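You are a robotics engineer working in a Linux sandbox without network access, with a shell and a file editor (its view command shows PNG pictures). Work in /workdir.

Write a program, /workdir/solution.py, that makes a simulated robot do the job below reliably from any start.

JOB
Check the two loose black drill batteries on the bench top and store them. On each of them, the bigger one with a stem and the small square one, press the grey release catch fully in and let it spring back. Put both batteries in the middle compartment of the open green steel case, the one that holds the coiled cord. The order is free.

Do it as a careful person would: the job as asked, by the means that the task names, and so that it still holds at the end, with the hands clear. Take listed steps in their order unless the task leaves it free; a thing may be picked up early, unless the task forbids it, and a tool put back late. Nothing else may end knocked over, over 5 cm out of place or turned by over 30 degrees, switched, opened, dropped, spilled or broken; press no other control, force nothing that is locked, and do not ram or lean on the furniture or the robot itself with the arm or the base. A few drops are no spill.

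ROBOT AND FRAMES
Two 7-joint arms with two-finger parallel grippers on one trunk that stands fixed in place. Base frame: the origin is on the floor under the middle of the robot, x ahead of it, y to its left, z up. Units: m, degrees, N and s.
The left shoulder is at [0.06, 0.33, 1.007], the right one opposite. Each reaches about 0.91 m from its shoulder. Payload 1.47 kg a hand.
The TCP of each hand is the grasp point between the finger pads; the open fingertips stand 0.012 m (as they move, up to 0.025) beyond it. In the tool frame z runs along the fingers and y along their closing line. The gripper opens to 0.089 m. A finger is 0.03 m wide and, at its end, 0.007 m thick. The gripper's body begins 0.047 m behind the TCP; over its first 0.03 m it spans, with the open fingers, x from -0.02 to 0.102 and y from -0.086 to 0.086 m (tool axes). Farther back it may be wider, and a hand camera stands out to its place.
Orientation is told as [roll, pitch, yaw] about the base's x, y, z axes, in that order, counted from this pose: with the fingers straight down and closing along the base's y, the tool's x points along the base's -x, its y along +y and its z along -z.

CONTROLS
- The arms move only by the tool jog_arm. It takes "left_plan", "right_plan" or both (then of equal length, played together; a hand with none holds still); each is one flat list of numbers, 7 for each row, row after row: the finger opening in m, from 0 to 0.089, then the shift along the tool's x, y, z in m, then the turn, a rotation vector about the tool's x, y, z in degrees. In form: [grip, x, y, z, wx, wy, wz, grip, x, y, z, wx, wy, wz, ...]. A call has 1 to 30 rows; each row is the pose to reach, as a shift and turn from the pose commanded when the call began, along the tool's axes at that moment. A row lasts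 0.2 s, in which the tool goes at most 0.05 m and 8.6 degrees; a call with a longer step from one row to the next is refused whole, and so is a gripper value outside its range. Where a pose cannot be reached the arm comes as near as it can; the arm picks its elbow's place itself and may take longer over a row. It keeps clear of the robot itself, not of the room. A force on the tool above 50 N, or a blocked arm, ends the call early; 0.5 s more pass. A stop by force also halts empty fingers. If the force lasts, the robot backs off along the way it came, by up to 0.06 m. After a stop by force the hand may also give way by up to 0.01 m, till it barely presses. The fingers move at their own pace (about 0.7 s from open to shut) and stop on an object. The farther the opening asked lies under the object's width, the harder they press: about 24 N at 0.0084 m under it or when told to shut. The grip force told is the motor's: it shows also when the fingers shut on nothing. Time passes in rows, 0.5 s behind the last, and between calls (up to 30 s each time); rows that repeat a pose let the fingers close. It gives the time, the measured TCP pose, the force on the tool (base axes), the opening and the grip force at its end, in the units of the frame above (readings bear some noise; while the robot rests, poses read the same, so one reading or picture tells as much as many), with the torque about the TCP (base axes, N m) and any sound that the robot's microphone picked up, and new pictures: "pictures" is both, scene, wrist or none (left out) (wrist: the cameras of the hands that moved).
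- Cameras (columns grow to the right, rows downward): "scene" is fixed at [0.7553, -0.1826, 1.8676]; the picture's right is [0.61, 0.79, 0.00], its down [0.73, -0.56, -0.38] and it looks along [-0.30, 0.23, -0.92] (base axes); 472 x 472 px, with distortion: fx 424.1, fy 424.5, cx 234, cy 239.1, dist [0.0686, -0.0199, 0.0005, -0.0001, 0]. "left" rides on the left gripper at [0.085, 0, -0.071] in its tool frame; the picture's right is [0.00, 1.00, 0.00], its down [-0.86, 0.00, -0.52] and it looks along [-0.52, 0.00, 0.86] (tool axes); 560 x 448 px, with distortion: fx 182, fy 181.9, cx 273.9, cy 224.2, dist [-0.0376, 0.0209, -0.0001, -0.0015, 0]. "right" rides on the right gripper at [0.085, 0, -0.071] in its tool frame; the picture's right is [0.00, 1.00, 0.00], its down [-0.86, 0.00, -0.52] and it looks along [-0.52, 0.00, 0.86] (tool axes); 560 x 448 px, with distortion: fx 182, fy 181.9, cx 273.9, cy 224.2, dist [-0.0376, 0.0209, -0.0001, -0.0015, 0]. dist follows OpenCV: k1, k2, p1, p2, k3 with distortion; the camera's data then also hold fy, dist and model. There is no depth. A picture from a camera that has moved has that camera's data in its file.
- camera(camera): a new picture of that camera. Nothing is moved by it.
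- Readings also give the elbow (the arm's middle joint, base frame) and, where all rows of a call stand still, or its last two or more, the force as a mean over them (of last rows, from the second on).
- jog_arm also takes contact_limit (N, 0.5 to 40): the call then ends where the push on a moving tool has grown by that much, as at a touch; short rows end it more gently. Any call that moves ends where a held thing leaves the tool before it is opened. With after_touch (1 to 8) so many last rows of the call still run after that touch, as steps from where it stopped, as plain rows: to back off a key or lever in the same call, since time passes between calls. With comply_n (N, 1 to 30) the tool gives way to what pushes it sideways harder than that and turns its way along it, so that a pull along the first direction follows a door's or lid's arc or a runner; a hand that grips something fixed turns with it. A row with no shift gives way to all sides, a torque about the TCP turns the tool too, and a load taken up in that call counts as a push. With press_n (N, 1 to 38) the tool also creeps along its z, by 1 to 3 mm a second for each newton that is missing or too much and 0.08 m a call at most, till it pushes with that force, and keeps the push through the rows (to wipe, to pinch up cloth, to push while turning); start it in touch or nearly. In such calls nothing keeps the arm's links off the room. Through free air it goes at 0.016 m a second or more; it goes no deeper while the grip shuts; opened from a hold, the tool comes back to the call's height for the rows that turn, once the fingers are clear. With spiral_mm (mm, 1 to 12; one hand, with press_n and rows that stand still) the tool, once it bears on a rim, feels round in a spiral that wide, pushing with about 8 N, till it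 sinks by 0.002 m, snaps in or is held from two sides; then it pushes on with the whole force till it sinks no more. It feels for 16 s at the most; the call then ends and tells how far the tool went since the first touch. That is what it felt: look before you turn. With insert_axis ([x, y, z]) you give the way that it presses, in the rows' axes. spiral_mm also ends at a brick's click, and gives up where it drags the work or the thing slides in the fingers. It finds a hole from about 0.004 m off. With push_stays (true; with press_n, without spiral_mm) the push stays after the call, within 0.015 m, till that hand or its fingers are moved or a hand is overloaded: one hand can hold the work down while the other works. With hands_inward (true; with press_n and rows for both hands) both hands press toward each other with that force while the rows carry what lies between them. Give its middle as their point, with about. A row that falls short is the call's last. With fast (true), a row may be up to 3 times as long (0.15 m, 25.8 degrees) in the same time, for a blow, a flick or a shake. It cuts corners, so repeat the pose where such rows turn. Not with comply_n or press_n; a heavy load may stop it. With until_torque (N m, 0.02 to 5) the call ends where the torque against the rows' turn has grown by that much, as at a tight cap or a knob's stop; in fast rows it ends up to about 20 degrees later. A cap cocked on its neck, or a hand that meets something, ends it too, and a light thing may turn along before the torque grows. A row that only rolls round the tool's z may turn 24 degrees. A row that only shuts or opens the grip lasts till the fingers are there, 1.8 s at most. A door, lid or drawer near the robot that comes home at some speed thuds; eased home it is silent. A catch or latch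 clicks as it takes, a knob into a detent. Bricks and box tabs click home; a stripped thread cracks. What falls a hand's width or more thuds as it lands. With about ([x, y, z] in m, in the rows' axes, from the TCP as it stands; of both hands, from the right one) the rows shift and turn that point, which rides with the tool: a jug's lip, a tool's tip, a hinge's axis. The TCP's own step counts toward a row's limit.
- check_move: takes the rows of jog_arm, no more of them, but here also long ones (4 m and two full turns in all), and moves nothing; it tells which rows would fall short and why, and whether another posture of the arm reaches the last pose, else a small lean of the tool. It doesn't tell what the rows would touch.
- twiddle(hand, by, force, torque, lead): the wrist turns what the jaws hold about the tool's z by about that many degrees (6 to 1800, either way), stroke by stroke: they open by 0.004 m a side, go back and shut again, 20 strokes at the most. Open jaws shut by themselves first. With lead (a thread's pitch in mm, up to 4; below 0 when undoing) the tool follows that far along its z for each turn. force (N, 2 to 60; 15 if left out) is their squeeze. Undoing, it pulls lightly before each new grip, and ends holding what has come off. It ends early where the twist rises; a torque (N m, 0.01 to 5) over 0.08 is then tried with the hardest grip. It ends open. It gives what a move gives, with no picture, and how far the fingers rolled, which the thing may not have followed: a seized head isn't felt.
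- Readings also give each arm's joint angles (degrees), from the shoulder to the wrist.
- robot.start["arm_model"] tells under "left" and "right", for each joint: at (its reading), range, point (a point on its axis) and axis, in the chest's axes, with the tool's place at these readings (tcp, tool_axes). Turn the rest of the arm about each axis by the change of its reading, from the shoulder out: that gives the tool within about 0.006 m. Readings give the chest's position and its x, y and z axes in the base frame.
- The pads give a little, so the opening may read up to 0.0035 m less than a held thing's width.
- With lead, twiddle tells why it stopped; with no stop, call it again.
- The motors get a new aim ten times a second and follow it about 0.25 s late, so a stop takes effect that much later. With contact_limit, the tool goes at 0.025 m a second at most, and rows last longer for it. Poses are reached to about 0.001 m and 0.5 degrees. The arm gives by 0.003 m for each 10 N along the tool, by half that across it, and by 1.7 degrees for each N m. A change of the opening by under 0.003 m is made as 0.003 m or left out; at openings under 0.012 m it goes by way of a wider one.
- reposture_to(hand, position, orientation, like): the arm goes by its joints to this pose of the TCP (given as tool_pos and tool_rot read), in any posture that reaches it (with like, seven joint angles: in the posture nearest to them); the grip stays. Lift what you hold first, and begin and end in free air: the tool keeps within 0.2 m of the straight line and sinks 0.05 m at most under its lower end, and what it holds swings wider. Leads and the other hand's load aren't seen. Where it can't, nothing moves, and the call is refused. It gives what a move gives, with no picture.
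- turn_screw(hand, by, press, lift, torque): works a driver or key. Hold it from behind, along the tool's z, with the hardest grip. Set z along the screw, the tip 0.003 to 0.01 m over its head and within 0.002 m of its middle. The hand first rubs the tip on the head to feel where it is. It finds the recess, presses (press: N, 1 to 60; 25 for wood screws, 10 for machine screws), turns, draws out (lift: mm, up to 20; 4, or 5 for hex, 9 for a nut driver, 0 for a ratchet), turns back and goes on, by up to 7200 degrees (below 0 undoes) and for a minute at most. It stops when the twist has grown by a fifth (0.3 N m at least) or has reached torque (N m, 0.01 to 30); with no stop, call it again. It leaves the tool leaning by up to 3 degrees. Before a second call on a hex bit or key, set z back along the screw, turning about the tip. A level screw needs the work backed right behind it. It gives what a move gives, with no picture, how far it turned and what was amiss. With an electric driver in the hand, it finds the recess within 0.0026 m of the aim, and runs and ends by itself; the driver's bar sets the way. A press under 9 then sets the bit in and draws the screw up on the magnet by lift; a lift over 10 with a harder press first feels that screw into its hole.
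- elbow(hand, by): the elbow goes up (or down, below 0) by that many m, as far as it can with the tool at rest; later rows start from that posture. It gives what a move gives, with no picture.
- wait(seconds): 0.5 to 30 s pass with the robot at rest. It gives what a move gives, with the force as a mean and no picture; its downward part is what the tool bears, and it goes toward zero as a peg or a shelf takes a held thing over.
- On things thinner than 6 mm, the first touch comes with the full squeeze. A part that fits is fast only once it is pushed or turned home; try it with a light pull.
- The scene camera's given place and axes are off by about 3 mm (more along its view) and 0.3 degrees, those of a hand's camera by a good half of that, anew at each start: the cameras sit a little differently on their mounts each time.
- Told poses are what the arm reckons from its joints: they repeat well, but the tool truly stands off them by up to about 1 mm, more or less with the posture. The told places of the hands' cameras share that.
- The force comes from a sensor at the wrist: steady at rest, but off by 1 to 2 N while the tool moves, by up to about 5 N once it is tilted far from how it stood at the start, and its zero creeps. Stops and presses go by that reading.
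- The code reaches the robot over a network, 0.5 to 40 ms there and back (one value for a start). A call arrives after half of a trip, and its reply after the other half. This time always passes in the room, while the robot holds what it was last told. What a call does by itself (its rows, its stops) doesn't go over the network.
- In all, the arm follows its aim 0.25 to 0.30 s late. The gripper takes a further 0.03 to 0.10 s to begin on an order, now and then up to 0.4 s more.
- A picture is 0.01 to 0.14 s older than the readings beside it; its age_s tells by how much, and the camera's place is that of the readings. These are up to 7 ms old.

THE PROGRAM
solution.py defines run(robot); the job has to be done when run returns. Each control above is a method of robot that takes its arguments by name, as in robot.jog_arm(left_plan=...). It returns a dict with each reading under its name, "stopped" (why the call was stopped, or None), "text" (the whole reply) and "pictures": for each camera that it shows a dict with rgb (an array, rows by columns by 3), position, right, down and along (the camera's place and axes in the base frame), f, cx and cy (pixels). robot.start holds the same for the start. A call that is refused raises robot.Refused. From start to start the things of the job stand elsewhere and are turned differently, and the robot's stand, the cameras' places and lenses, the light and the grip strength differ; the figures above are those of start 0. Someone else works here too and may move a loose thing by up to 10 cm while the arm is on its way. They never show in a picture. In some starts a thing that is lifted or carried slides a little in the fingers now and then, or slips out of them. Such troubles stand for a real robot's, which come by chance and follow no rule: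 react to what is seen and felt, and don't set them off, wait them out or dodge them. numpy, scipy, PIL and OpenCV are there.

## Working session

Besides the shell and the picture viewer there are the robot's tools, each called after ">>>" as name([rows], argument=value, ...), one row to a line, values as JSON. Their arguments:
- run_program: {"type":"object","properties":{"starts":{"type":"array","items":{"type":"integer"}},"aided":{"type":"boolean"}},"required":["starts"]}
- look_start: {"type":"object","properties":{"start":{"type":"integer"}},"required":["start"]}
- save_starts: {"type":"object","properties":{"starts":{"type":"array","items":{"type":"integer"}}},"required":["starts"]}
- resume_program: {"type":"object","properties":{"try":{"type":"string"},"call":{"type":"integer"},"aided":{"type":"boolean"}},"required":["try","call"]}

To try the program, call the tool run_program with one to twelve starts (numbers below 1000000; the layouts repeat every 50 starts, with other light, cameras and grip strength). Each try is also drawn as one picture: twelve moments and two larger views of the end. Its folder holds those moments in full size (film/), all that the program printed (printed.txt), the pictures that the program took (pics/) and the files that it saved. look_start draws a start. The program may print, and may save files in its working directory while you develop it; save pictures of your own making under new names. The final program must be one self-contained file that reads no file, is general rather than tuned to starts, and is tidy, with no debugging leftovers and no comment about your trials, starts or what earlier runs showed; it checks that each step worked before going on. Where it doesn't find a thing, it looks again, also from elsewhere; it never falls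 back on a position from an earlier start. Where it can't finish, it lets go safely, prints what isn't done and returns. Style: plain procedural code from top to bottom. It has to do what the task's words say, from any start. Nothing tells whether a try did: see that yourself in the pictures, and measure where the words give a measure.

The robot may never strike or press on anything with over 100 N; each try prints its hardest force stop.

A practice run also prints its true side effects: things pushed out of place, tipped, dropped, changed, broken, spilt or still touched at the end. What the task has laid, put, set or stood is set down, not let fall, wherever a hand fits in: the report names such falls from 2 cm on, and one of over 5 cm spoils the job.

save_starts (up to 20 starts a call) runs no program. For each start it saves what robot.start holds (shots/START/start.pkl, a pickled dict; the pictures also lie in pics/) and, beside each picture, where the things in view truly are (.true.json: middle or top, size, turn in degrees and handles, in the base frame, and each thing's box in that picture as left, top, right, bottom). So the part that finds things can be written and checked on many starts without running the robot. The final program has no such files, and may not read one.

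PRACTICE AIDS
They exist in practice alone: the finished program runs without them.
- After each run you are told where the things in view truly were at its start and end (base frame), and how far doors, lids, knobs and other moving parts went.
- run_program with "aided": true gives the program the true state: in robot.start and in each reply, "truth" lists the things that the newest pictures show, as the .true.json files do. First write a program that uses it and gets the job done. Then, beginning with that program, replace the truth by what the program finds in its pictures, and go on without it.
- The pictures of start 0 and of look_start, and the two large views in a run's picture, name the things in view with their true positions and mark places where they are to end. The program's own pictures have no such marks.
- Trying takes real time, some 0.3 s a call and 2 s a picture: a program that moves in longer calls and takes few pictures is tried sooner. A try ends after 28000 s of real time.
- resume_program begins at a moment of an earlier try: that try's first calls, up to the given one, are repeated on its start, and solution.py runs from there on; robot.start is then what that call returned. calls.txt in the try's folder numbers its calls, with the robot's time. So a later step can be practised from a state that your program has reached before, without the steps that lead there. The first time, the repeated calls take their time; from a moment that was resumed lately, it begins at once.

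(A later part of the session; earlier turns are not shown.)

```bash
cd /workdir && cat src/d_plan.py
```

```text
# ---------------------------------------------------------------- planning

def drawn_back(tool, distance):
    """A tool pose moved as nearly straight up as the things between its fingers allow."""
    across = tool[1][:, 1]
    return shifted(tool, unit(UP - across * across[2]) * distance)


def strain(job, hand, name, tool, opening, run_up):
    """The cost of bringing a hand down to a pose: more where it is tight or has failed before."""
    arm, poses = job["arms"][hand], [drawn_back(tool, share * run_up) for share in (0, 0.4, 1)]
    if not all(near_enough(arm, pose) for pose in poses):
        return np.inf
    points = np.vstack([to_base(pose, hand_points(opening)) for pose in poses])
    gap = thing_distance(job, name, points).min()
    if gap < 0.002 or any(posture(arm, pose) is None for pose in poses[::2]):
        return np.inf
    failures = sum(np.linalg.norm(tool[0] - position) < 0.012 and abs(tool[1][:, 1] @ axes[:, 1]) > 0.9
                   for position, axes in job["failures"])
    return max(0.008 - gap, 0) / 0.002 + 3 * failures


def closing_along(direction):
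    """The two sets of tool axes that close along a direction with the fingers most nearly down."""
    down = unit(direction * direction[2] - UP)
    return [np.c_[np.cross(across, down), across, down] for across in (direction, -direction)]


def cheapest_press(job, name, options, opening):
    """The plan for the least costly of the options (cost, hand, tool pose), if any will do."""
    plan = {"cost": np.inf}
    for cost, hand, tool in sorted(options, key=lambda option: option[0]):
        if cost < plan["cost"]:
            cost += strain(job, hand, name, tool, opening, RUN_UP)
        if cost < plan["cost"]:
            plan = {"cost": cost, "name": name, "hand": hand, "tool": tool}
    return plan if "tool" in plan else None


def plan_poke(job):
    """A plan with the tool pose at which the shut fingertips just touch the stem battery's catch."""
    battery = job["poses"]["stem"]
    if battery[1][2, 2] < 0.98:
        return None
    middle, half, _ = PARTS["stem"]["catch"]
    spot = to_base(battery, np.add(middle, (-0.002, 0, half[2])))
    options = []
    for hand, lean, upright in itertools.product(HANDS, range(0, 46, 5), closing_along(battery[1][:, 0])):
        axes = leant(job["arms"][hand], spot, upright, lean)
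        lowest = np.clip(-axes[2, :2] / 0.08, -1, 1) * (0.012, 0.005)
        options.append((lean / 10, hand, (spot - axes @ (*lowest, tip_length(0.0)), axes)))
    return cheapest_press(job, "stem", options, 0.0)


def plan_squeeze(job):
    """A plan with the tool pose at which the open fingers span the square battery and its catch."""
    battery = job["poses"]["square"]
    if abs(battery[1][2, 0]) > 0.15:
        return None
    spot = to_base(battery, (-0.0025, 0, 0.01))
    spot[2] = max(to_base(battery, PARTS["square"]["catch"][0])[2] - 0.011, BENCH + 0.005)
    options = []
    for hand, lean, upright in itertools.product(HANDS, range(-30, 31, 10), closing_along(battery[1][:, 0])):
        axes = upright @ turn([0, lean, 0])
        options.append((abs(lean) / 10, hand, (spot - axes[:, 2] * tip_length(OPEN), axes)))
    return cheapest_press(job, "square", options, OPEN)


def holds(name, battery):
    """Places to pinch a battery: (cost, point between the fingertips, closing direction, width)."""
    bottom = battery[0][2] - extent(name, battery[1], -UP)
    for (middle, half, _), axis in itertools.product(solid_parts(name), range(3)):
        across = battery[1][:, axis]
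        if half[axis] > 0.038 or abs(across[2]) > 0.65:
            continue
        up = unit(UP - across * across[2])
        for depth, aside in itertools.product((0.035, 0.028, 0.021), (0, 0.011, -0.011, 0.022, -0.022, 0.03, -0.03)):
            tip = (to_base(battery, middle) + np.cross(across, up) * aside
                   + up * (np.abs(up @ battery[1]) @ half - depth))
            pad = tip + up * 0.008
            if tip[2] > bottom + 0.017 and box_distance(to_local(battery, pad), middle, half) < -0.01:
                lever = np.linalg.norm((pad - to_base(battery, BULK[name]))[:2])
                yield lever / 0.01 + (0.035 - depth) / 0.005 + 3 * abs(across[2]), tip, across, 2 * half[axis]


def grasps(name, battery):
    """Tool poses for taking a battery, the cheapest first: (cost, tool pose, width)."""
    found = []
    for (cost, tip, across, width), lean in itertools.product(holds(name, battery), range(-40, 41, 10)):
        for upright in closing_along(across):
            axes = upright @ turn([0, lean, 0])
            tool = tip - axes[:, 2] * tip_length(width), axes
            points = np.vstack([to_base(drawn_back(tool, back), hand_points(width + 0.01)) for back in (0, 0.012)])
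            if battery_distance(name, battery, points).min() > 0.0035:
                for skew in (0, 8, -8, 16, -16):
                    axes = tool[1] @ turn([skew, 0, 0])
                    found.append((cost + (lean / 20) ** 2 + abs(skew) / 2,
                                  (tip - axes[:, 2] * tip_length(width), axes), width))
    return sorted(found, key=lambda grasp: grasp[0])


def resting_turns(name, axes):
    """The four square-set orientations in which a battery rests on its lowest broad face."""
    turns = [each for each in CUBE_TURNS if name == "square" or each[2, 0] > -1]
    up = max(turns, key=lambda each: each[2] @ axes[2])[2]
    return [each for each in turns if each[2] @ up > 0]


def home(job, name, axes):
    return lying(name, to_base(job["case"], (*HOMES[name], 0)), job["case"][1] @ axes, CASE_FLOOR + 0.006)


def bay_places(job, name):
    """Poses in the middle compartment for a battery, the cheapest first: (cost, pose).

    They keep near its home, and off the other battery's while that isn't taken.
    """
    shifts = grid((-0.12, -0.12, 0), (0.12, 0.12, 0), 0.008) @ job["case"][1].T
    places = []
    for axes in resting_turns(name, job["poses"][name][1]):
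        position, turned = home(job, name, axes)
        positions = position + shifts
        gaps = np.minimum(battery_gaps(job, name, positions, turned), bay_margins(job, name, positions, turned))
        costs = np.linalg.norm(shifts, axis=1) / 0.02 + np.maximum(0.009 - gaps, 0) / 0.002
        if not in_bay(job, other(name)):
            kept_free = home(job, other(name), turn(UP * 90))
            overlap = CORE_RADIUS - battery_distance(other(name), kept_free, placed_cores(name, positions, turned))
            costs += np.maximum(overlap.max(-1) + 0.006, 0) / 0.003
        costs += axes[1, 0] < (1 if name == "stem" else 0) and abs(axes[1, 0]) < (2 if name == "stem" else 1)
        costs[gaps < 0.003] = np.inf
        places += [(costs[i], (positions[i], turned)) for i in np.argsort(costs)[:8] if costs[i] < np.inf]
    return sorted(places, key=lambda place: place[0])


def cheapest_carry(job, name, places, limit):
    """The plan of least cost under a limit for carrying a battery to one of the places, if any."""
    battery, plan = job["poses"][name], {"cost": limit}
    for (cost, tool, width), hand in itertools.product(grasps(name, battery) if places else (), HANDS):
        if cost + places[0][0] >= plan["cost"]:
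            break
        arm = job["arms"][hand]
        if not near_enough(arm, tool) or not any(near_enough(arm, carried(tool, battery, place)) for _, place in places):
            continue
        cost, opening = min((cost + extra + strain(job, hand, name, tool, opening, RUN_UP), opening)
                            for extra, opening in ((0, min(width + 0.022, OPEN)), (2, width + 0.011)))
        for total, place in places:
            total += cost
            if total < plan["cost"]:
                total += strain(job, hand, name, carried(tool, battery, place), width + 0.008, 0.1)
            if total < plan["cost"]:
                plan = {"cost": total, "name": name, "hand": hand, "tool": tool, "width": width,
                        "opening": opening, "place": place}
    return plan if "tool" in plan else None


def bench_places(job, name):
    """Free poses on the bench beside the case, the nearest to the left arm first: (cost, pose)."""
    axes = resting_turns(name, job["poses"][name][1])[0]
    places = []
    for x, y, yaw in itertools.product((-0.03, 0.02), (-0.31, -0.35, -0.4, -0.46), range(0, 360, 45)):
        position, turned = place = lying(name, to_base(job["case"], (x, y, 0)), turn(UP * yaw) @ axes)
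        if (battery_gaps(job, name, position + UP * 0.025, turned) > 0.024
                and np.linalg.norm(position - job["poses"][name][0]) > 0.03):
            places.append(((x - y - 0.28) / 0.03, place))
    return sorted(places, key=lambda place: place[0])


def plan_carry(job, name):
    """A plan for carrying a battery into the case, or first to a handier place on the bench."""
    in_case = bay_places(job, name)
    direct = cheapest_carry(job, name, in_case, 25)
    if direct and direct["cost"] < 10:
        return direct
    handy = ((cost, place) for cost, place in bench_places(job, name)
             if cheapest_carry({**job, "poses": {**job["poses"], name: place}}, name, in_case, in_case[0][0] + 5))
    handy = list(itertools.islice(handy, 6)) if in_case else []
    return cheapest_carry(job, name, handy, direct["cost"] - 6 if direct else 25) or direct


def carry_path(job, plan, there):
    """Tool poses from here to above there, as low as a safe gap to the things below allows."""
    arm, here = job["arms"][plan["hand"]], tool_pose(job, plan["hand"])
    stations = [here, there]
    outer, inner = sorted(stations, key=lambda pose: to_local(job["case"], pose[0])[1])
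    start, end = to_local(job["case"], [outer[0], inner[0]])
    if start[1] < -0.33 and end[1] > -0.2:
        stations.insert(1, (to_base(job["case"], (max(end[0], 0.0), -0.31, start[2])), inner[1]))
    poses = [here] + [pose for first, last in zip(stations, stations[1:]) for pose in line(arm, first, last, 0.035)]
    load = to_local(plan["tool"], to_base(job["poses"][plan["name"]], core_points(plan["name"])))
    heights = []
    for pose in poses:
        cores, hand = to_base(pose, load), to_base(pose, hand_points(plan["width"]))
        lifts = np.arange(0.0, 0.25, 0.005)[:, None, None] * UP
        gaps = np.minimum(thing_distance(job, plan["name"], cores + lifts).min(-1) - CORE_RADIUS - 0.04,
                          thing_distance(job, plan["name"], hand + lifts).min(-1) - 0.02)
        heights.append(pose[0][2] + lifts[np.argmax(np.minimum(gaps, 0)), 0, 2])
    heights = [max(heights[max(0, i - 1):i + 2]) for i in range(len(heights))]
    return [within_reach(arm, (np.r_[position[:2], height], axes))
            for (position, axes), height in zip(poses, heights)]
```

```bash
cd /workdir && cat src/e_job.py; cat dev/trace.py
```

```text
# ---------------------------------------------------------------- looking

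def take_picture(job, camera):
    """A new picture, with the part that the gripper leaves free and the camera's place set right."""
    picture = dict(job["robot"].camera(camera=camera)["pictures"][camera], case=job["case"])
    picture["free"] = np.ones(picture["rgb"].shape[:2], np.uint8)
    if camera in HANDS:
        tool, opening = tool_pose(job, camera), float(reading(job, camera, "width"))
        picture["free"] = free_of_hand(picture, tool, opening)
        job["offsets"][camera].append(camera_offset(picture, tool, opening))
        picture["position"] = picture["position"] + tool[1][:, 1] * np.median(job["offsets"][camera])
    return picture


def look_from(job, hand, eye, target):
    """A picture of a target by a hand's camera, from as near to a place as the arm gets."""
    arm = job["arms"][hand]
    out, sight = outward(arm, np.array(eye)), np.subtract(target, eye)
    lean = 13 + np.degrees(np.arctan2(sight @ out, -sight[2]))
    axes = leant(arm, np.array(eye), turn(UP * (heading(out) + 180)) @ FINGERS_DOWN, max(lean, 5))
    travel(job, hand, within_reach(arm, (eye - axes @ HAND_CAMERA, axes)))
    return take_picture(job, hand)


def survey(job, hand, attempt):
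    """Pictures of one side of the bench by a hand's camera and the scene camera."""
    eye = SURVEY_EYES[hand][attempt % len(SURVEY_EYES[hand])]
    return [look_from(job, hand, eye, (eye[0] + 0.18, eye[1], BENCH)), take_picture(job, "scene")]


def look_into_case(job):
    """Pictures from set places over the case, whose pose is brought up to date on the way."""
    for attempt in range(6):
        if job["case"] is None:
            job["case"] = search_case(survey(job, "left", attempt))[0]
        case = job["case"]
        pictures = [look_from(job, "left", to_base(case, eye), to_base(case, (0, -0.06, 0.04)))
                    for eye in CASE_EYES]
        found, score = refine_case(pictures, case)
        if score > CASE_FOUND and apart(found, case) < 0.002:
            return pictures
        job["case"] = found if score > CASE_FOUND else None
    raise RuntimeError("the case wasn't found")


def find_on_bench(job, name, pictures):
    """A battery's pose and score from a close look at its likeliest places in survey pictures."""
    views = [bench_view(job, name, picture, (0.6, -0.25), 0.5, 0.002) for picture in pictures]
    points = grid((0.3, -0.7, BENCH + 0.03), (0.92, 0.2, BENCH + 0.03), 0.006)
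    fits = [fit_level(name, views, lying(name, middle, np.eye(3)), 0.03, range(0, 360, 20))
            for middle in likely_middles(views, points[on_open_bench(job["case"], points)], 4, 0.07)]
    guess, score = best_fit(fits)
    if score < 0.1:
        return guess, score
    middle = to_base(guess, BULK[name])
    views = [bench_view(job, name, look_from(job, "right", middle + eye, middle), middle, 0.15)
             for eye in BATTERY_EYES]
    pose, score = best_fit(fit_level(name, views, guess, 0.08, range(yaw, yaw + 180, 15)) for yaw in (-90, 90))
    if job["carried"] or score < BATTERY_FOUND:
        points = middle + grid((-0.06, -0.06, -0.012), (0.06, 0.06, 0.03), 0.006)
        tumbled = fit_tumbled(job, name, views, points)
        if tumbled[1] > score + 0.08:
            return tumbled
    return pose, score


def find_in_case(job, name, pictures, guess):
    """A battery's pose and score from what has changed in the case, first tried near a guess."""
    views = [case_view(job, name, *pair) for pair in zip(pictures, job["empty case"])]
    fits = [fit_freely(job, name, views, *turned_copies(guess[0][None], guess[1], (-15, 0, 15)))] if guess else []
    if not fits or fits[0][1] < BATTERY_SURE:
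        points = to_base(job["case"], grid((-0.08, -0.2, 0.025), (0.15, 0.15, 0.12), 0.006))
        fits.append(fit_tumbled(job, name, views, points))
    return best_fit(fits)


def take_stock(job):
    """Find the case and the batteries afresh: those put into the case first, else the bigger."""
    guesses = {name: job["poses"].get(name) for name in job["put"]}
    job["poses"] = {}
    inside = look_into_case(job)
    if not job["carried"]:
        job["empty case"] = inside
    fits = {}
    for name in sorted(PARTS, key=lambda name: name not in guesses):
        fits[name] = find_in_case(job, name, inside, guesses.get(name)) if job["carried"] else (None, 0.0)
        for attempt in range(len(SURVEY_EYES["right"])):
            if fits[name][1] < (BATTERY_FOUND if attempt else BATTERY_SURE):
                fits[name] = best_fit([fits[name], find_on_bench(job, name, survey(job, "right", attempt))])
        if fits[name][1] >= BATTERY_FOUND:
            job["poses"][name] = fits[name][0]
    job["put"] = {name for name in job["put"] if in_bay(job, name)}


def approach(job, plan):
    """Bring the hand over a battery; tell whether that lies still where the plan needs it."""
    name, hand = plan["name"], plan["hand"]
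    first = job["poses"][name]
    if not on_open_bench(job["case"], first[0]):
        set_grip(job, hand, plan.get("opening", OPEN))
        travel(job, hand, drawn_back(plan["tool"], RUN_UP))
        return True
    for look in range(4):
        travel(job, hand, drawn_back(plan["tool"], RUN_UP))
        old = job["poses"][name]
        view = bench_view(job, name, take_picture(job, hand), old[0], 0.17)
        new, score = fit_level(name, [view], old, 0.11, (-12, 0, 12))
        if score < BATTERY_FOUND:
            raise RuntimeError(f"the {name} battery isn't where it was")
        job["poses"][name], plan["tool"] = new, carried(plan["tool"], old, new)
        if apart(new, first) > 0.01:
            return False
        if look and apart(new, old) < 0.0025:
            return True
    return False


# ---------------------------------------------------------------- the steps of the job

def push(job, hand):
    """The upward force on a hand."""
    return reading(job, hand, "wrist_force")[2]


def height(job, hand):
    return tool_pose(job, hand)[0][2]


def failure(job, tool, reason):
    """The error for a step that failed at a tool pose, which later plans then shun."""
    job["failures"].append(tool)
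    return RuntimeError(reason)


def poke_catch(job, plan):
    """Press the stem battery's catch to its stop with the fingertips, and feel that it comes back."""
    hand, tool = plan["hand"], plan["tool"]
    set_grip(job, hand, 0.0)
    move(job, hand, shifted(tool, UP * 0.008), step=0.005, touch=3)
    idle = push(job, hand)
    move(job, hand, shifted(tool, -UP * 0.008), step=0.001, touch=2)
    heights = [height(job, hand)]
    if abs(heights[0] - tool[0][2]) > 0.0035:
        raise failure(job, tool, "the fingertips missed the stem battery's catch")
    while push(job, hand) - idle < 19 and len(heights) < 10:
        nudge(job, hand, -UP * 0.003)
        heights.append(height(job, hand))
    nudge(job, hand, UP * (0.003 * len(heights) + 0.001))
    move(job, hand, shifted(tool, -UP * 0.008), step=0.001, touch=2)
    if heights[0] - heights[-1] < 0.002 or heights[-2] - heights[-1] > 0.0005:
        raise failure(job, tool, "the stem battery's catch didn't go in to its stop")
    if heights[0] - height(job, hand) > 0.0012:
        raise failure(job, tool, "the stem battery's catch didn't spring back")
    move(job, hand, shifted(tool, UP * 0.03))
    set_grip(job, hand, OPEN)
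    job["pressed"].add("stem")


def squeeze_catch(job, plan):
    """Press the square battery's catch in between the fingers, and feel that it pushes back out."""
    hand = plan["hand"]
    for aside in (0.0, -0.0025, 0.0025, -0.005, 0.005):
        tool = shifted(plan["tool"], job["poses"]["square"][1][:, 0] * aside)
        if move(job, hand, shifted(tool, UP * 0.024), step=0.005, touch=3):
            raise failure(job, tool, "the way to the square battery is blocked")
        settle(job, hand, shifted(tool, UP * 0.024))
        if not move(job, hand, tool, step=0.003, touch=3):
            break
        move(job, hand, shifted(tool_pose(job, hand), UP * 0.02))
    else:
        raise failure(job, plan["tool"], "the fingers didn't fit round the square battery")
    shut = set_grip(job, hand, 0.0)
    eased = set_grip(job, hand, 0.0845)
    held_open = reading(job, hand, "finger_force") > 1.0
    set_grip(job, hand, OPEN)
    move(job, hand, shifted(tool, UP * 0.035))
    if not 0.078 < shut < 0.083:
        raise failure(job, tool, "the square battery's catch didn't go in to its stop")
    if eased < 0.084 or not held_open:
        raise failure(job, tool, "the square battery's catch didn't spring back")
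    job["pressed"].add("square")


def holding(job, hand):
    return job["grip"][hand] == 0.0 and reading(job, hand, "width") > 0.02


def pick_up(job, plan):
    hand, tool = plan["hand"], plan["tool"]
    set_grip(job, hand, plan["opening"])
    if (move(job, hand, drawn_back(tool, RUN_UP - 0.01), tool, step=0.005, touch=5)
            and np.linalg.norm(tool_pose(job, hand)[0] - tool[0]) > 0.006):
        raise failure(job, tool, f"the fingers didn't get round the {plan['name']} battery")
    if not -0.005 < set_grip(job, hand, 0.0) - plan["width"] < 0.009:
        set_grip(job, hand, plan["opening"])
        raise failure(job, tool, f"the fingers didn't close squarely on the {plan['name']} battery")


def lower(job, hand, lowest):
    """Lower what a hand holds till something else bears it, and tell whether that came about."""
    hanging = push(job, hand)
    touched = move(job, hand, shifted(tool_pose(job, hand), UP * (lowest - height(job, hand))), step=0.004, touch=8)
    for _ in range(4):
        if touched and push(job, hand) - hanging < 6:
            nudge(job, hand, -UP * 0.003)
    if not holding(job, hand):
        raise RuntimeError("the battery has left the fingers")
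    return touched


def deliver(job, plan, there):
    """Carry the held battery to a tool pose; tell whether it came to rest at about that height."""
    hand = plan["hand"]
    move(job, hand, *carry_path(job, plan, there))
    if not holding(job, hand):
        raise RuntimeError("the battery has left the fingers")
    if height(job, hand) > there[0][2] + 0.105:
        move(job, hand, shifted(there, UP * 0.1))
    return lower(job, hand, there[0][2] - 0.02) and height(job, hand) < there[0][2] + 0.035


def let_go(job, hand):
    """Open the fingers a little, draw them back from what they stand round, and open them wide."""
    if holding(job, hand):
        set_grip(job, hand, reading(job, hand, "width") + 0.008)
    move(job, hand, within_reach(job["arms"][hand], drawn_back(tool_pose(job, hand), 0.045)), step=0.01)
    rise(job, hand)
    set_grip(job, hand, OPEN)


def carry(job, plan):
    """Take a battery to the plan's place, or back if that is blocked, and see where it lies then."""
    name = plan["name"]
    there = carried(plan["tool"], job["poses"][name], plan["place"])
    pick_up(job, plan)
    job["carried"] = True
    if not deliver(job, plan, there):
        deliver(job, plan, plan["tool"])
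        let_go(job, plan["hand"])
        raise failure(job, there, f"the place for the {name} battery is blocked")
    let_go(job, plan["hand"])
    job["poses"][name] = plan["place"]
    if in_bay(job, name):
        job["put"].add(name)
    take_stock(job)


def free_hands(job):
    """Set down whatever a hand holds, and bring both hands clear."""
    job["reply"] = job["robot"].wait(seconds=1.0)
    for hand in HANDS:
        if holding(job, hand):
            lower(job, hand, BENCH + 0.02)
        if height(job, hand) < TRANSIT - 0.01 or job["grip"][hand] < OPEN:
            let_go(job, hand)


def next_step(job):
    """The step to take next and its plan: the presses first, as far as there is room for them."""
    for name, planner, step in (("square", plan_squeeze, squeeze_catch), ("stem", plan_poke, poke_catch)):
        plan = name in job["poses"] and name not in job["pressed"] and planner(job)
        if plan:
            return step, plan
    for name in sorted(PARTS, key=lambda name: not in_bay(job, name)):
        plan = name in job["poses"] and name in job["pressed"] - job["put"] and plan_carry(job, name)
        if plan:
            return carry, plan
    return None, None


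def left_to_do(job):
    return ([f"the {name} battery's catch isn't pressed" for name in PARTS if name not in job["pressed"]]
            + [f"the {name} battery wasn't seen in the middle compartment" for name in PARTS if not in_bay(job, name)])


def run(robot):
    job = {"robot": robot, "reply": robot.start,
           "arms": {hand: arm_model(robot.start, hand) for hand in HANDS},
           "grip": dict.fromkeys(HANDS, OPEN), "offsets": {hand: [] for hand in HANDS},
           "case": None, "empty case": None, "poses": {}, "failures": [],
           "pressed": set(), "put": set(), "carried": False}
    for hand in HANDS:
        reposture(job, hand)
    setbacks, in_doubt = 0, True
    for _ in range(40):
        try:
            if in_doubt:
                free_hands(job)
                take_stock(job)
            in_doubt = False
            step, plan = next_step(job)
            if step is None and left_to_do(job):
                raise RuntimeError("no next step was found")
            if step is None or setbacks >= 8:
                break
            if approach(job, plan):
                step(job, plan)
        except (RuntimeError, robot.Refused) as trouble:
            print(f"Setback: {trouble}")
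            setbacks, in_doubt = setbacks + 1, True
            if setbacks > 8:
                break
    free_hands(job)
    for hand in HANDS:
        park(job, hand)
    print("; ".join(left_to_do(job)) or "Both catches are pressed and both batteries are stored.")


# ---- development tracing (not part of the final program)
import pickle, time, traceback
_LOG=[]; _OUT=open('log.txt','w'); _say=print; _J={}
def _log(*a): _say(*a,file=_OUT,flush=True)
def print(*a): _log('PRINT',*a); _say(*[str(x)[:75] for x in a])
def _fmt(x):
    job=_J.get('job')
    if isinstance(x,tuple) and len(x)==2 and isinstance(x[0],np.ndarray) and np.shape(x[1])==(3,3):
        return f"[{x[0].round(4).tolist()} yaw {heading(x[1][:,0]):.1f} up {x[1][2].round(2).tolist()}]"
    if isinstance(x,tuple): return '('+', '.join(map(_fmt,x))+')'
    if isinstance(x,dict) and 'tool' in x: return '{'+', '.join(f'{k}: {_fmt(v)}' for k,v in x.items())+'}'
    if isinstance(x,(float,np.floating)): return f'{x:.4f}'
    if callable(x): return x.__name__
    return str(x)[:60]
def _wrap(name,state=False):
    f=globals()[name]
    def g(*a,**k):
        t=time.process_time()
        if a and isinstance(a[0],dict) and 'robot' in a[0]: _J['job']=a[0]
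        try: r=f(*a,**k)
        except Exception as e:
            _log(name,'RAISED',repr(e)[:200]); raise
        job=_J['job']; s=''
        if state:
            h=a[1]; q=job['reply']; s=f"{q[h+'_tool_pos']} {q[h+'_tool_rot']} F{q[h+'_wrist_force']} T{q[h+'_wrist_torque']} w{q[h+'_width']} {q[h+'_finger_force']}"
        _log(f"{job['reply']['time']:.1f}",name,*[x for x in a if isinstance(x,str)],{x:y for x,y in k.items() if x=='touch'} or '','->',_fmt(r),s,f'({time.process_time()-t:.1f}s)' if not state else '')
        return r
    g.__name__=name; globals()[name]=g
for _n in 'search_case refine_case fit_tumbled find_on_bench find_in_case next_step approach deliver'.split(): _wrap(_n)
for _n in 'nudge set_grip lower'.split(): _wrap(_n,True)
_move=move; _wrap('move',True); _logged_move=move
def move(job,hand,*a,**k): return (_logged_move if 'touch' in k else _move)(job,hand,*a,**k)
_fit_level=fit_level
def fit_level(name,views,pose,reach,yaws):
    r=_fit_level(name,views,pose,reach,yaws)
    if reach>0.05: _log('   fit_level',name,len(views),_fmt(r))
    return r
_take=take_picture
def take_picture(job,camera):
    _J['job']=job; p=_take(job,camera)
    _LOG.append(dict(hand=camera,pic=p,by=[f.name for f in traceback.extract_stack()[-6:-1]],poses=dict(job['poses']),reply={k:v for k,v in job['reply'].items() if k not in('pictures','truth','arm_model')}))
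    return p
_stock=take_stock
def take_stock(job):
    _stock(job); _log('STOCK',{n:(to_local(job['case'],p[0]).round(3).tolist(),p[1][2].round(1).tolist()) for n,p in job['poses'].items()},job['put'],{h:round(1000*np.median(o),1) for h,o in job['offsets'].items() if o},'pic',len(_LOG))
_run=run
def run(robot):
    try: _run(robot)
    except Exception: _log(traceback.format_exc()); _say('CRASH',traceback.format_exc()[-400:])
    pickle.dump(_LOG,open('log.pkl','wb'))
```

```bash
cd /workdir && cat src/c_vision.py
```

```text
# ---------------------------------------------------------------- pictures

PIXEL = 0.001


def project(picture, points):
    """The columns and rows at which points show in a picture."""
    axes = np.array([picture["right"], picture["down"], picture["along"]])
    rays = (points - np.array(picture["position"])) @ axes.T
    x, y = (rays[..., i] / np.maximum(rays[..., 2], 0.001) for i in (0, 1))
    k1, k2, p1, p2, k3 = picture.get("dist", np.zeros(5))
    square = np.minimum(x * x + y * y, 5.0)
    radial = 1 + square * (k1 + square * (k2 + square * k3))
    across = x * radial + 2 * p1 * x * y + p2 * (square + 2 * x * x)
    down = y * radial + 2 * p2 * x * y + p1 * (square + 2 * y * y)
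    return np.stack([picture["cx"] + picture["f"] * across,
                     picture["cy"] + picture.get("fy", picture["f"]) * down], -1)


def blur(image, width):
    return cv2.GaussianBlur(np.float32(image), (0, 0), width)


def free_of_hand(picture, tool, opening):
    """The part of a hand camera's picture that the gripper leaves free."""
    free = np.ones(picture["rgb"].shape[:2], np.uint8)
    fingers = finger_points(opening)
    body = CORNERS * (0.02, 0.075, 0.01) + (0.012, 0, -0.06)
    for part in (fingers[::2], fingers[1::2], body):
        cv2.fillConvexPoly(free, cv2.convexHull(np.int32(project(picture, to_base(tool, part)))), 0)
    free[int(project(picture, to_base(tool, (0.02, 0, -0.044)))[1]):] = 0
    return cv2.erode(free, np.ones((5, 5), np.uint8))


def top_view(picture, frame, half, pixel=PIXEL):
    """A picture redrawn on a level square about a frame's origin, in log colours.

    Its columns run along the frame's x and its rows along y.
    """
    steps = np.arange(-round(half / pixel), round(half / pixel) + 1) * pixel
    points = to_base(frame, np.stack(np.broadcast_arrays(steps, steps[:, None], 0.0), -1))
    source = np.float32(project(picture, points))
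    colour = np.log(np.float32(picture["rgb"]) + 6)
    return {"frame": frame, "pixel": pixel, "points": points, "eye": np.array(picture["position"]),
            "colour": cv2.remap(colour, source, None, cv2.INTER_CUBIC, borderMode=cv2.BORDER_REPLICATE),
            "seen": cv2.remap(picture["free"], source, None, cv2.INTER_NEAREST) > 0}


def gradients(view, width):
    colour = blur(view["colour"], width)
    return np.gradient(colour, axis=1), np.gradient(colour, axis=0)


def camera_offset(picture, tool, opening):
    """How far a hand camera sits off its told place along the closing line.

    The two fingers mirror each other about the tool's true middle.
    """
    frame = to_base(tool, (0.013, 0, -0.012)), tool[1][:, [1, 2, 0]]
    view = top_view(picture, frame, 0.075, 0.00025)
    local = to_local(frame, view["points"])
    outer_sides = (np.abs(np.abs(local[..., 0]) - opening / 2 - 0.014) < 0.011) & (np.abs(local[..., 1]) < 0.028)
    slope = np.tanh(gradients(view, 1.5)[0].mean(-1) / 0.05) * outer_sides
    shifts = np.arange(-56, 57)
    mirrored = [-(slope * np.roll(slope[:, ::-1], shift, 1)).sum() for shift in shifts]
    return -shifts[np.argmax(mirrored)] * view["pixel"] / 2


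def edge_map(view, width):
    """Edges as (cos, sin) of twice their normal's angle, times a strength of up to about 1."""
    across, down = gradients(view, 0.9)
    xx, yy, xy = (across * across).sum(-1), (down * down).sum(-1), (across * down).sum(-1)
    scale = view["seen"] / (blur(xx + yy, 2.5) + 0.003)
    return blur(np.dstack([(xx - yy) * scale, 2 * xy * scale]), width)


def in_view(view, points):
    """The columns and rows at which points show in a top view."""
    eye, local = to_local(view["frame"], view["eye"]), to_local(view["frame"], points)
    scale = eye[2] / np.maximum(eye[2] - local[..., 2:], 0.01)
    spots = (eye[:2] + (local[..., :2] - eye[:2]) * scale) / view["pixel"]
    return np.float32(spots + len(view["seen"]) // 2)


def read(image, spots):
    return cv2.remap(image, spots, None, cv2.INTER_LINEAR)


def ray_entry(start, way, middle, half):
    """The share of the way at which rays enter a box; 2 for those that miss it."""
    enter, leave = 0.0, 1.0
    for i in range(3):
        step = 1 / (way[..., i] + 1e-9)
        centre, reach = (middle[i] - start[..., i]) * step, half[i] * np.abs(step)
        enter, leave = np.maximum(enter, centre - reach), np.minimum(leave, centre + reach)
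    return np.where(enter < leave, enter, 2.0)


def edge_fit(view, edges, spots, planes):
    """The edge strength at spots, times the length, along lines given by their planes of sight."""
    x, y = np.moveaxis(planes @ view["frame"][1][:, :2], -1, 0)
    found = read(edges, spots)
    return (found[..., 0] * (x * x - y * y) + found[..., 1] * 2 * x * y) / (np.hypot(x, y) + 1e-9)


def rated(score, positions, axes):
    """A score for many poses, worked out a few hundred at a time."""
    return np.concatenate([score(np.float32(positions[i:i + 400]), np.float32(axes[i:i + 400]))
                           for i in range(0, len(positions), 400)])


def best_of(score, positions, axes, count):
    best = np.argsort(-rated(score, positions, axes))[:count]
    return positions[best], axes[best]


def winner(score, positions, axes):
    """The best of the poses, and its score."""
    scores = rated(score, positions, axes)
    return (positions[scores.argmax()], axes[scores.argmax()]), scores.max()


def best_fit(fits):
    return max(fits, key=lambda fit: fit[1])


def improved(score, positions, axes, spread, rounds):
    """Poses, each led uphill in score by rounds of trials that gather about their best.

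    The spread gives the first trials' reach, along and about the base's axes.
    """
    free = np.diag(spread)[np.nonzero(spread)]
    count, random = 12 * len(free), np.random.default_rng(0)
    means = np.zeros((len(positions), 1, len(free)))
    scatter = np.tile(np.eye(len(free)), (len(positions), 1, 1))

    def posed(trials):
        changes = trials @ free
        turns = Rotation.from_rotvec(changes[..., 3:].reshape(-1, 3), degrees=True).as_matrix()
        return ((positions[:, None] + changes[..., :3]).reshape(-1, 3),
                turns @ axes.repeat(trials.shape[1], 0))

    for _ in range(rounds):
        steps = random.normal(size=(count, len(free))) @ np.linalg.cholesky(scatter).swapaxes(1, 2)
        order = np.argsort(-rated(score, *posed(means + steps)).reshape(-1, count))
        good = np.take_along_axis(steps, order[:, :count // 5, None], 1)
        means += good.mean(1, keepdims=True)
        scatter = 0.35 * scatter + 0.65 * good.swapaxes(1, 2) @ good / good.shape[1]
    return posed(means)


def turned_copies(positions, axes, yaws):
    """Every pairing of the positions with the axes turned by the yaws."""
    turns = np.array([turn(UP * yaw) @ axes for yaw in yaws])
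    return np.repeat(positions, len(turns), 0), np.tile(turns, (len(positions), 1, 1))


# ---------------------------------------------------------------- finding the case

def case_samples():
    """Points on the edges that mark the case, each with its stretch of edge."""
    rim = [(-0.1005, -0.2025, CASE_RIM), (0.18, -0.2025, CASE_RIM), (0.18, 0.192, CASE_RIM),
           (-0.1005, 0.192, CASE_RIM)]
    lines = [*zip(rim, rim[1:] + rim[:1]),
             ((-0.056, -0.0885, 0.064), (0.09, -0.0885, 0.064)),
             ((-0.056, -0.086, 0.0), (0.09, -0.086, 0.0)),
             ((0.104, -0.065, 0.06), (0.104, 0.09, 0.06)),
             ((0.101, -0.065, 0.0), (0.101, 0.08, 0.0))]
    points, stretches = [], []
    for start, end in np.array(lines):
        count = round(np.linalg.norm(end - start) / 0.025)
        points += [start + (end - start) * (i + 0.5) / count for i in range(count)]
        stretches += [(end - start) / count] * count
    return np.float32(points), np.float32(stretches)


def case_score(views, width):
    """A function that tells how well poses of the case fit the views' edges, from 0 to about 1."""
    points, stretches = case_samples()
    maps = [edge_map(view, width) for view in views]

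    def score(positions, axes):
        placed = positions[:, None] + points @ axes.swapaxes(1, 2)
        total = 0.0
        for view, edges in zip(views, maps):
            planes = np.cross(stretches @ axes.swapaxes(1, 2), np.float32(view["eye"]) - placed)
            fits = edge_fit(view, edges, in_view(view, placed), planes)
            total += (fits / np.linalg.norm(planes[..., :2], axis=-1)).mean(-1)
        return total / len(views)
    return score


def search_case(pictures):
    """The likeliest pose of the case on the whole bench, and how well it fits."""
    frame = np.array([0.6, 0.1, CASE_FLOOR + CASE_RIM]), np.eye(3)
    views = [top_view(picture, frame, 0.66, 0.003) for picture in pictures]
    spots = np.mgrid[0.35:0.8:0.012, -0.3:0.55:0.012, CASE_FLOOR:1].reshape(3, -1).T
    rough = case_score(views, 2.0)
    poses = best_of(rough, *turned_copies(spots, np.eye(3), range(-30, 31, 5)), 40)
    poses = improved(rough, *poses, (0.006, 0.006, 0, 0, 0, 2.5), 4)
    fine = case_score(views, 0.6)
    return winner(fine, *improved(fine, *poses, (0.003, 0.003, 0, 0, 0, 1), 5))


def refine_case(pictures, case):
    """The pose of the case near a guess, from close pictures, and how well it fits."""
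    frame = to_base(case, (0.04, 0, CASE_RIM)), np.eye(3)
    views = [top_view(picture, frame, 0.27, 0.0015) for picture in pictures]
    spots = case[0] + np.mgrid[-0.03:0.031:0.005, -0.03:0.031:0.005, 0:1].reshape(3, -1).T
    poses = best_of(case_score(views, 2.0), *turned_copies(spots, case[1], range(-6, 7, 2)), 12)
    fine = case_score(views, 0.8)
    return winner(fine, *improved(fine, *poses, (0.003, 0.003, 0, 0, 0, 1), 7))


# ---------------------------------------------------------------- fitting a battery

def spread_along(half, spacing):
    count = max(2, round(2 * half / spacing))
    return (np.arange(count) * 2 + 1 - count) * half / count, 2 * half / count


@functools.lru_cache
def surface_samples(name, spacing=0.016):
    """Points on a battery's surface, each with its normal times the area that it stands for."""
    points, areas = [], []
    for (middle, half, radius), axis, side in itertools.product(solid_parts(name), range(3), (-1, 1)):
        firsts, first_step = spread_along(half[axis - 2], spacing)
        seconds, second_step = spread_along(half[axis - 1], spacing)
        inner = np.array(half) - radius
        for first, second in itertools.product(firsts, seconds):
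            point = np.roll([side * half[axis], first, second], axis)
            core = np.clip(point, -inner, inner)
            points.append(middle + core + radius * unit(point - core))
            areas.append(np.roll([side * first_step * second_step, 0, 0], axis))
    return np.float32(points), np.float32(areas)


@functools.lru_cache
def edge_samples(name, spacing=0.014):
    """Points in a battery's edges, each with its stretch of edge and the edge's outward radii."""
    points, stretches, radii = [], [], []
    for (middle, half, radius), axis in itertools.product(PARTS[name].values(), range(3)):
        inner = np.array(half) - radius
        places, step = spread_along(inner[axis], spacing)
        for place, sides in itertools.product(places, itertools.product((-1, 1), repeat=2)):
            outward_sides = np.roll([0, *sides], axis)
            point = middle + outward_sides * inner + np.eye(3)[axis] * place
            on_surface = point + radius * unit(outward_sides)
            if step > 0.003 and battery_distance(name, (0, np.eye(3)), on_surface) > -0.001:
                points.append(point)
                stretches.append(np.eye(3)[axis] * step)
                radii.append(outward_sides * radius)
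    return np.float32(points), np.float32(stretches), np.float32(radii)


def sighted(name, view, positions, axes, points, eyes):
    """Where points of a battery show for many poses, and how large; 0 where they are hidden."""
    sight = eyes - points
    placed = positions[:, None] + points @ axes.transpose(0, 2, 1)
    spots = in_view(view, placed)
    visible = placed[..., 2] > read(view["cover"], spots)
    for middle, half, radius in solid_parts(name):
        visible &= ray_entry(points, sight, middle, np.subtract(half, 0.45 * radius)) > 1
    drop = np.maximum(view["eye"][2] - placed[..., 2], 0.01)
    return spots, visible * (view["eye"][2] - view["frame"][0][2]) / drop, drop


def pale_map(view):
    """From -1 to 1 for each pixel: whether it stands out from a battery as its grey catch does."""
    light, weight = view["colour"].mean(-1), np.maximum(view["evidence"], 0.001)
    width = 0.012 / view["pixel"]
    paler = light - blur(light * weight, width) / blur(weight, width)
    return np.clip(np.minimum((paler - 0.1) / 0.2, 1 + 2 * view["evidence"]), -1, 1) * view["seen"]


def battery_score(name, views, width):
    """A function that tells how well poses of a battery explain the views, up to about 1.

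    It adds the evidence within the battery's outline to the strength of its edges.
    """
    surface, areas = surface_samples(name)
    cores, stretches, radii = edge_samples(name)
    usual_area = np.abs(areas).sum() / 4
    usual_length = np.abs(stretches).sum() / 3
    middle, half, _ = PARTS[name]["catch"]
    catch = np.float32(middle + np.multiply(half, [(-0.4, side, 1.02) for side in (-0.6, 0, 0.6)]))
    maps = [(blur(view["evidence"], 1 + width), edge_map(view, width), blur(pale_map(view), width))
            for view in views]

    def score(positions, axes):
        total = 0.0
        for view, (evidence, edges, pale) in zip(views, maps):
            eyes = np.float32((view["eye"] - positions)[:, None] @ axes)
            spots, scale, drop = sighted(name, view, positions, axes, surface, eyes)
            shown = np.maximum(((eyes - surface) * areas).sum(-1), 0) * scale ** 2 / drop
            total += 0.5 * (shown * read(evidence, spots)).sum(-1) / usual_area

            spots, scale, drop = sighted(name, view, positions, axes, catch, eyes)
            total += 0.05 * ((scale > 0) * read(pale, spots)).mean(-1)

            faces_shown = ((eyes - cores) * radii > 0).sum(-1)
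            planes = np.cross(stretches, eyes - cores)
            rims = cores + radii * np.abs(planes) / np.linalg.norm(planes, axis=-1, keepdims=True)
            spots, scale, drop = sighted(name, view, positions, axes, rims, eyes)
            fits = edge_fit(view, edges, spots, planes @ axes.swapaxes(1, 2)) * scale / drop
            total += 0.5 * (fits * np.float32([0, 1, 0.4])[faces_shown]).sum(-1) / usual_length
        return total / len(views)
    return score


def cover_heights(view, boxes):
    """For each pixel, the height under which boxes (pose, middle, half size) hide things."""
    eye, way = view["eye"], view["points"] - view["eye"]
    way = np.float32(way * (BENCH - 0.02 - eye[2]) / way[..., 2:])
    share = np.ones(way.shape[:2], np.float32)
    for pose, middle, half in boxes:
        share = np.minimum(share, ray_entry(to_local(pose, eye), way @ pose[1], middle, half))
    return np.float32(eye[2] + share * way[..., 2] - 0.004)


def case_cover(view, case):
    return cover_heights(view, [(case, np.add(low, high) / 2, np.subtract(high, low) / 2)
                                for low, high in CASE_BOXES])


def beside_other(job, name, view):
    """The view without the evidence that the battery which isn't named accounts for."""
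    pose = job["poses"].get(other(name))
    if pose is None:
        return view
    cover = cover_heights(view, [(pose, middle, np.subtract(half, 0.15 * radius))
                                 for middle, half, radius in solid_parts(other(name))])
    evidence = np.where(cover > view["cover"], np.minimum(view["evidence"], 0), view["evidence"])
    return {**view, "cover": np.maximum(cover, view["cover"]), "evidence": evidence}


def bench_evidence(view, bare):
    """From -1 to 1 for each pixel: how much it looks like a battery and unlike the brown bench."""
    red, green, blue = np.moveaxis(blur(view["colour"], 0.001 / view["pixel"]), -1, 0)
    light = (red + green + blue) / 3
    traits = np.dstack([red - green + 0.12 * light, 2 * green - red - blue, light])
    seen = traits[view["seen"] & bare]
    if len(seen) < 100:
        return np.zeros_like(light)
    bench = np.median(seen[np.abs(seen[:, 0] - np.percentile(seen[:, 0], 70)) < 0.07], axis=0)
    browner, greener, lighter = np.moveaxis(traits - bench, -1, 0)
    evidence = np.minimum((-0.11 - browner) / 0.05, (0.15 - greener) / 0.05)
    return np.clip(evidence, -1, np.clip((0.9 - lighter) / 0.4, 0, 1)) * view["seen"]


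def bench_view(job, name, picture, middle, half, pixel=PIXEL):
    """A top view of the bench with the evidence for a battery."""
    view = top_view(picture, (np.r_[middle[:2], BENCH + 0.035], np.eye(3)), half, pixel)
    view["cover"] = case_cover(view, job["case"])
    clear = view["cover"] < BENCH
    evidence = bench_evidence(view, clear & on_open_bench(job["case"], view["points"]))
    view["evidence"] = np.where(clear, evidence, np.minimum(evidence, 0))
    return beside_other(job, name, view)


def change_evidence(view, before):
    """From -1 to 1 for each pixel: whether something grey has come since an earlier view."""
    seen = view["seen"] & before["seen"]
    change = view["colour"] - before["colour"]
    red, green, blue = np.moveaxis(blur(change - np.median(change[seen], 0), 1.8), -1, 0)
    lighter = (red + green + blue) / 3
    tinted = np.hypot(blue - red, red + blue - 2 * green)
    red, green, blue = np.moveaxis(blur(view["colour"] - np.median(view["colour"][seen], 0), 1.8), -1, 0)
    now, then = (np.stack(gradients(each, 1.3), -1).mean(2) for each in (view, before))
    kept = blur((now * then).sum(-1), 2.5) / (blur((now * now + then * then).sum(-1), 2.5) / 2 + 0.0006)
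    odds = (3.1 * np.tanh(tinted / 0.12) + 1.5 * np.tanh(np.maximum(lighter, 0) / 0.3)
            + 1.9 * np.tanh(np.maximum(-lighter - 0.5, 0) / 0.5) - 3.6 * kept
            - 1.8 * np.tanh((red - blue) / 0.2) - 1.3 * np.tanh((2 * green - red - blue) / 0.12) - 2.6)
    return np.float32(np.tanh(odds / 2) * seen)


def case_view(job, name, picture, earlier):
    """A top view of the case whose evidence is what has changed since the earlier picture."""
    view, before = (top_view(each, (to_base(each["case"], (0.02, -0.04, 0.05)), each["case"][1]), 0.22)
                    for each in (picture, earlier))
    view["cover"] = case_cover(view, job["case"])
    view["evidence"] = change_evidence(view, before)
    return beside_other(job, name, view)


def likely_middles(views, points, count, spacing):
    """Those points, so far apart, that most look like a battery's middle from all views."""
    rows = np.float32(np.resize(points, (len(points) // 1000 + 1, 1000, 3)))
    total, shown = 0.0, 0.5
    for view in views:
        spots = in_view(view, rows)
        visible = rows[..., 2] + 0.02 > read(view["cover"], spots)
        total += visible * read(blur(view["evidence"], 0.012 / view["pixel"]), spots)
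        shown += visible * read(np.float32(view["seen"]), spots)
    likeness, chosen = (total / shown).ravel()[:len(points)], []
    for _ in range(count):
        chosen.append(points[np.argmax(likeness)])
        likeness[np.linalg.norm(points - chosen[-1], axis=1) < spacing] = -np.inf
    return np.array(chosen)


def centred(name, middles, turns):
    """Every pose that puts a battery's bulk at one of the middles in one of the orientations."""
    positions = middles[:, None] - turns @ BULK[name]
    return positions.reshape(-1, 3), np.tile(turns, (len(middles), 1, 1))


def fit_level(name, views, pose, reach, yaws):
    """The best pose that a battery reaches from this one by sliding and turning, and its score."""
    middle = to_base(pose, BULK[name])
    points = middle + grid((-reach, -reach, 0), (reach, reach, 0), 0.004)
    turns = np.array([turn(UP * yaw) @ pose[1] for yaw in yaws])
    rough, fine = battery_score(name, views, 2.5), battery_score(name, views, 0.6)
    poses = best_of(rough, *centred(name, likely_middles(views, points, 40, 0.007), turns), 10)
    poses = improved(rough, *poses, (0.004, 0.004, 0, 0, 0, 6), 4)
    return winner(fine, *improved(fine, *poses, (0.0015, 0.0015, 0, 0, 0, 2), 7))


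def resting_score(job, name, views, width):
    """Like battery_score, but less for poses that float or cut into other things."""
    score = battery_score(name, views, width)

    def with_support(positions, axes):
        gaps = battery_gaps(job, name, positions, axes)
        return score(positions, axes) - 10 * np.maximum(np.abs(gaps - 0.003) - 0.005, 0)
    return with_support


def fit_freely(job, name, views, positions, axes):
    """The best pose that a battery reaches from any of these by small changes, and its score."""
    rough, fine = resting_score(job, name, views, 2.0), resting_score(job, name, views, 0.8)
    poses = best_of(rough, *improved(rough, positions, axes, (0.005, 0.005, 0.005, 7, 7, 7), 5), 14)
    poses = best_of(fine, *improved(fine, *poses, (0.003, 0.003, 0.003, 4, 4, 4), 6), 4)
    return winner(fine, *improved(fine, *poses, (0.002, 0.002, 0.002, 3, 3, 3), 7))


def fit_tumbled(job, name, views, points):
    """The best pose, turned any way, for a battery near one of the points, and its score."""
    level = [turn(UP * yaw) @ axes for axes in CUBE_TURNS for yaw in range(0, 90, 15)]
    turns = np.vstack([level, Rotation.random(300, random_state=0).as_matrix()])
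    middles = likely_middles(views, points[thing_distance(job, name, points) > 0.015], 45, 0.012)
    positions, axes = centred(name, middles, turns)
    score = resting_score(job, name, views, 3.5)
    best_middles = rated(score, positions, axes).reshape(len(middles), -1).argmax(0)
    best = best_middles * len(turns) + np.arange(len(turns))
    return fit_freely(job, name, views, *best_of(score, positions[best], axes[best], 50))
```

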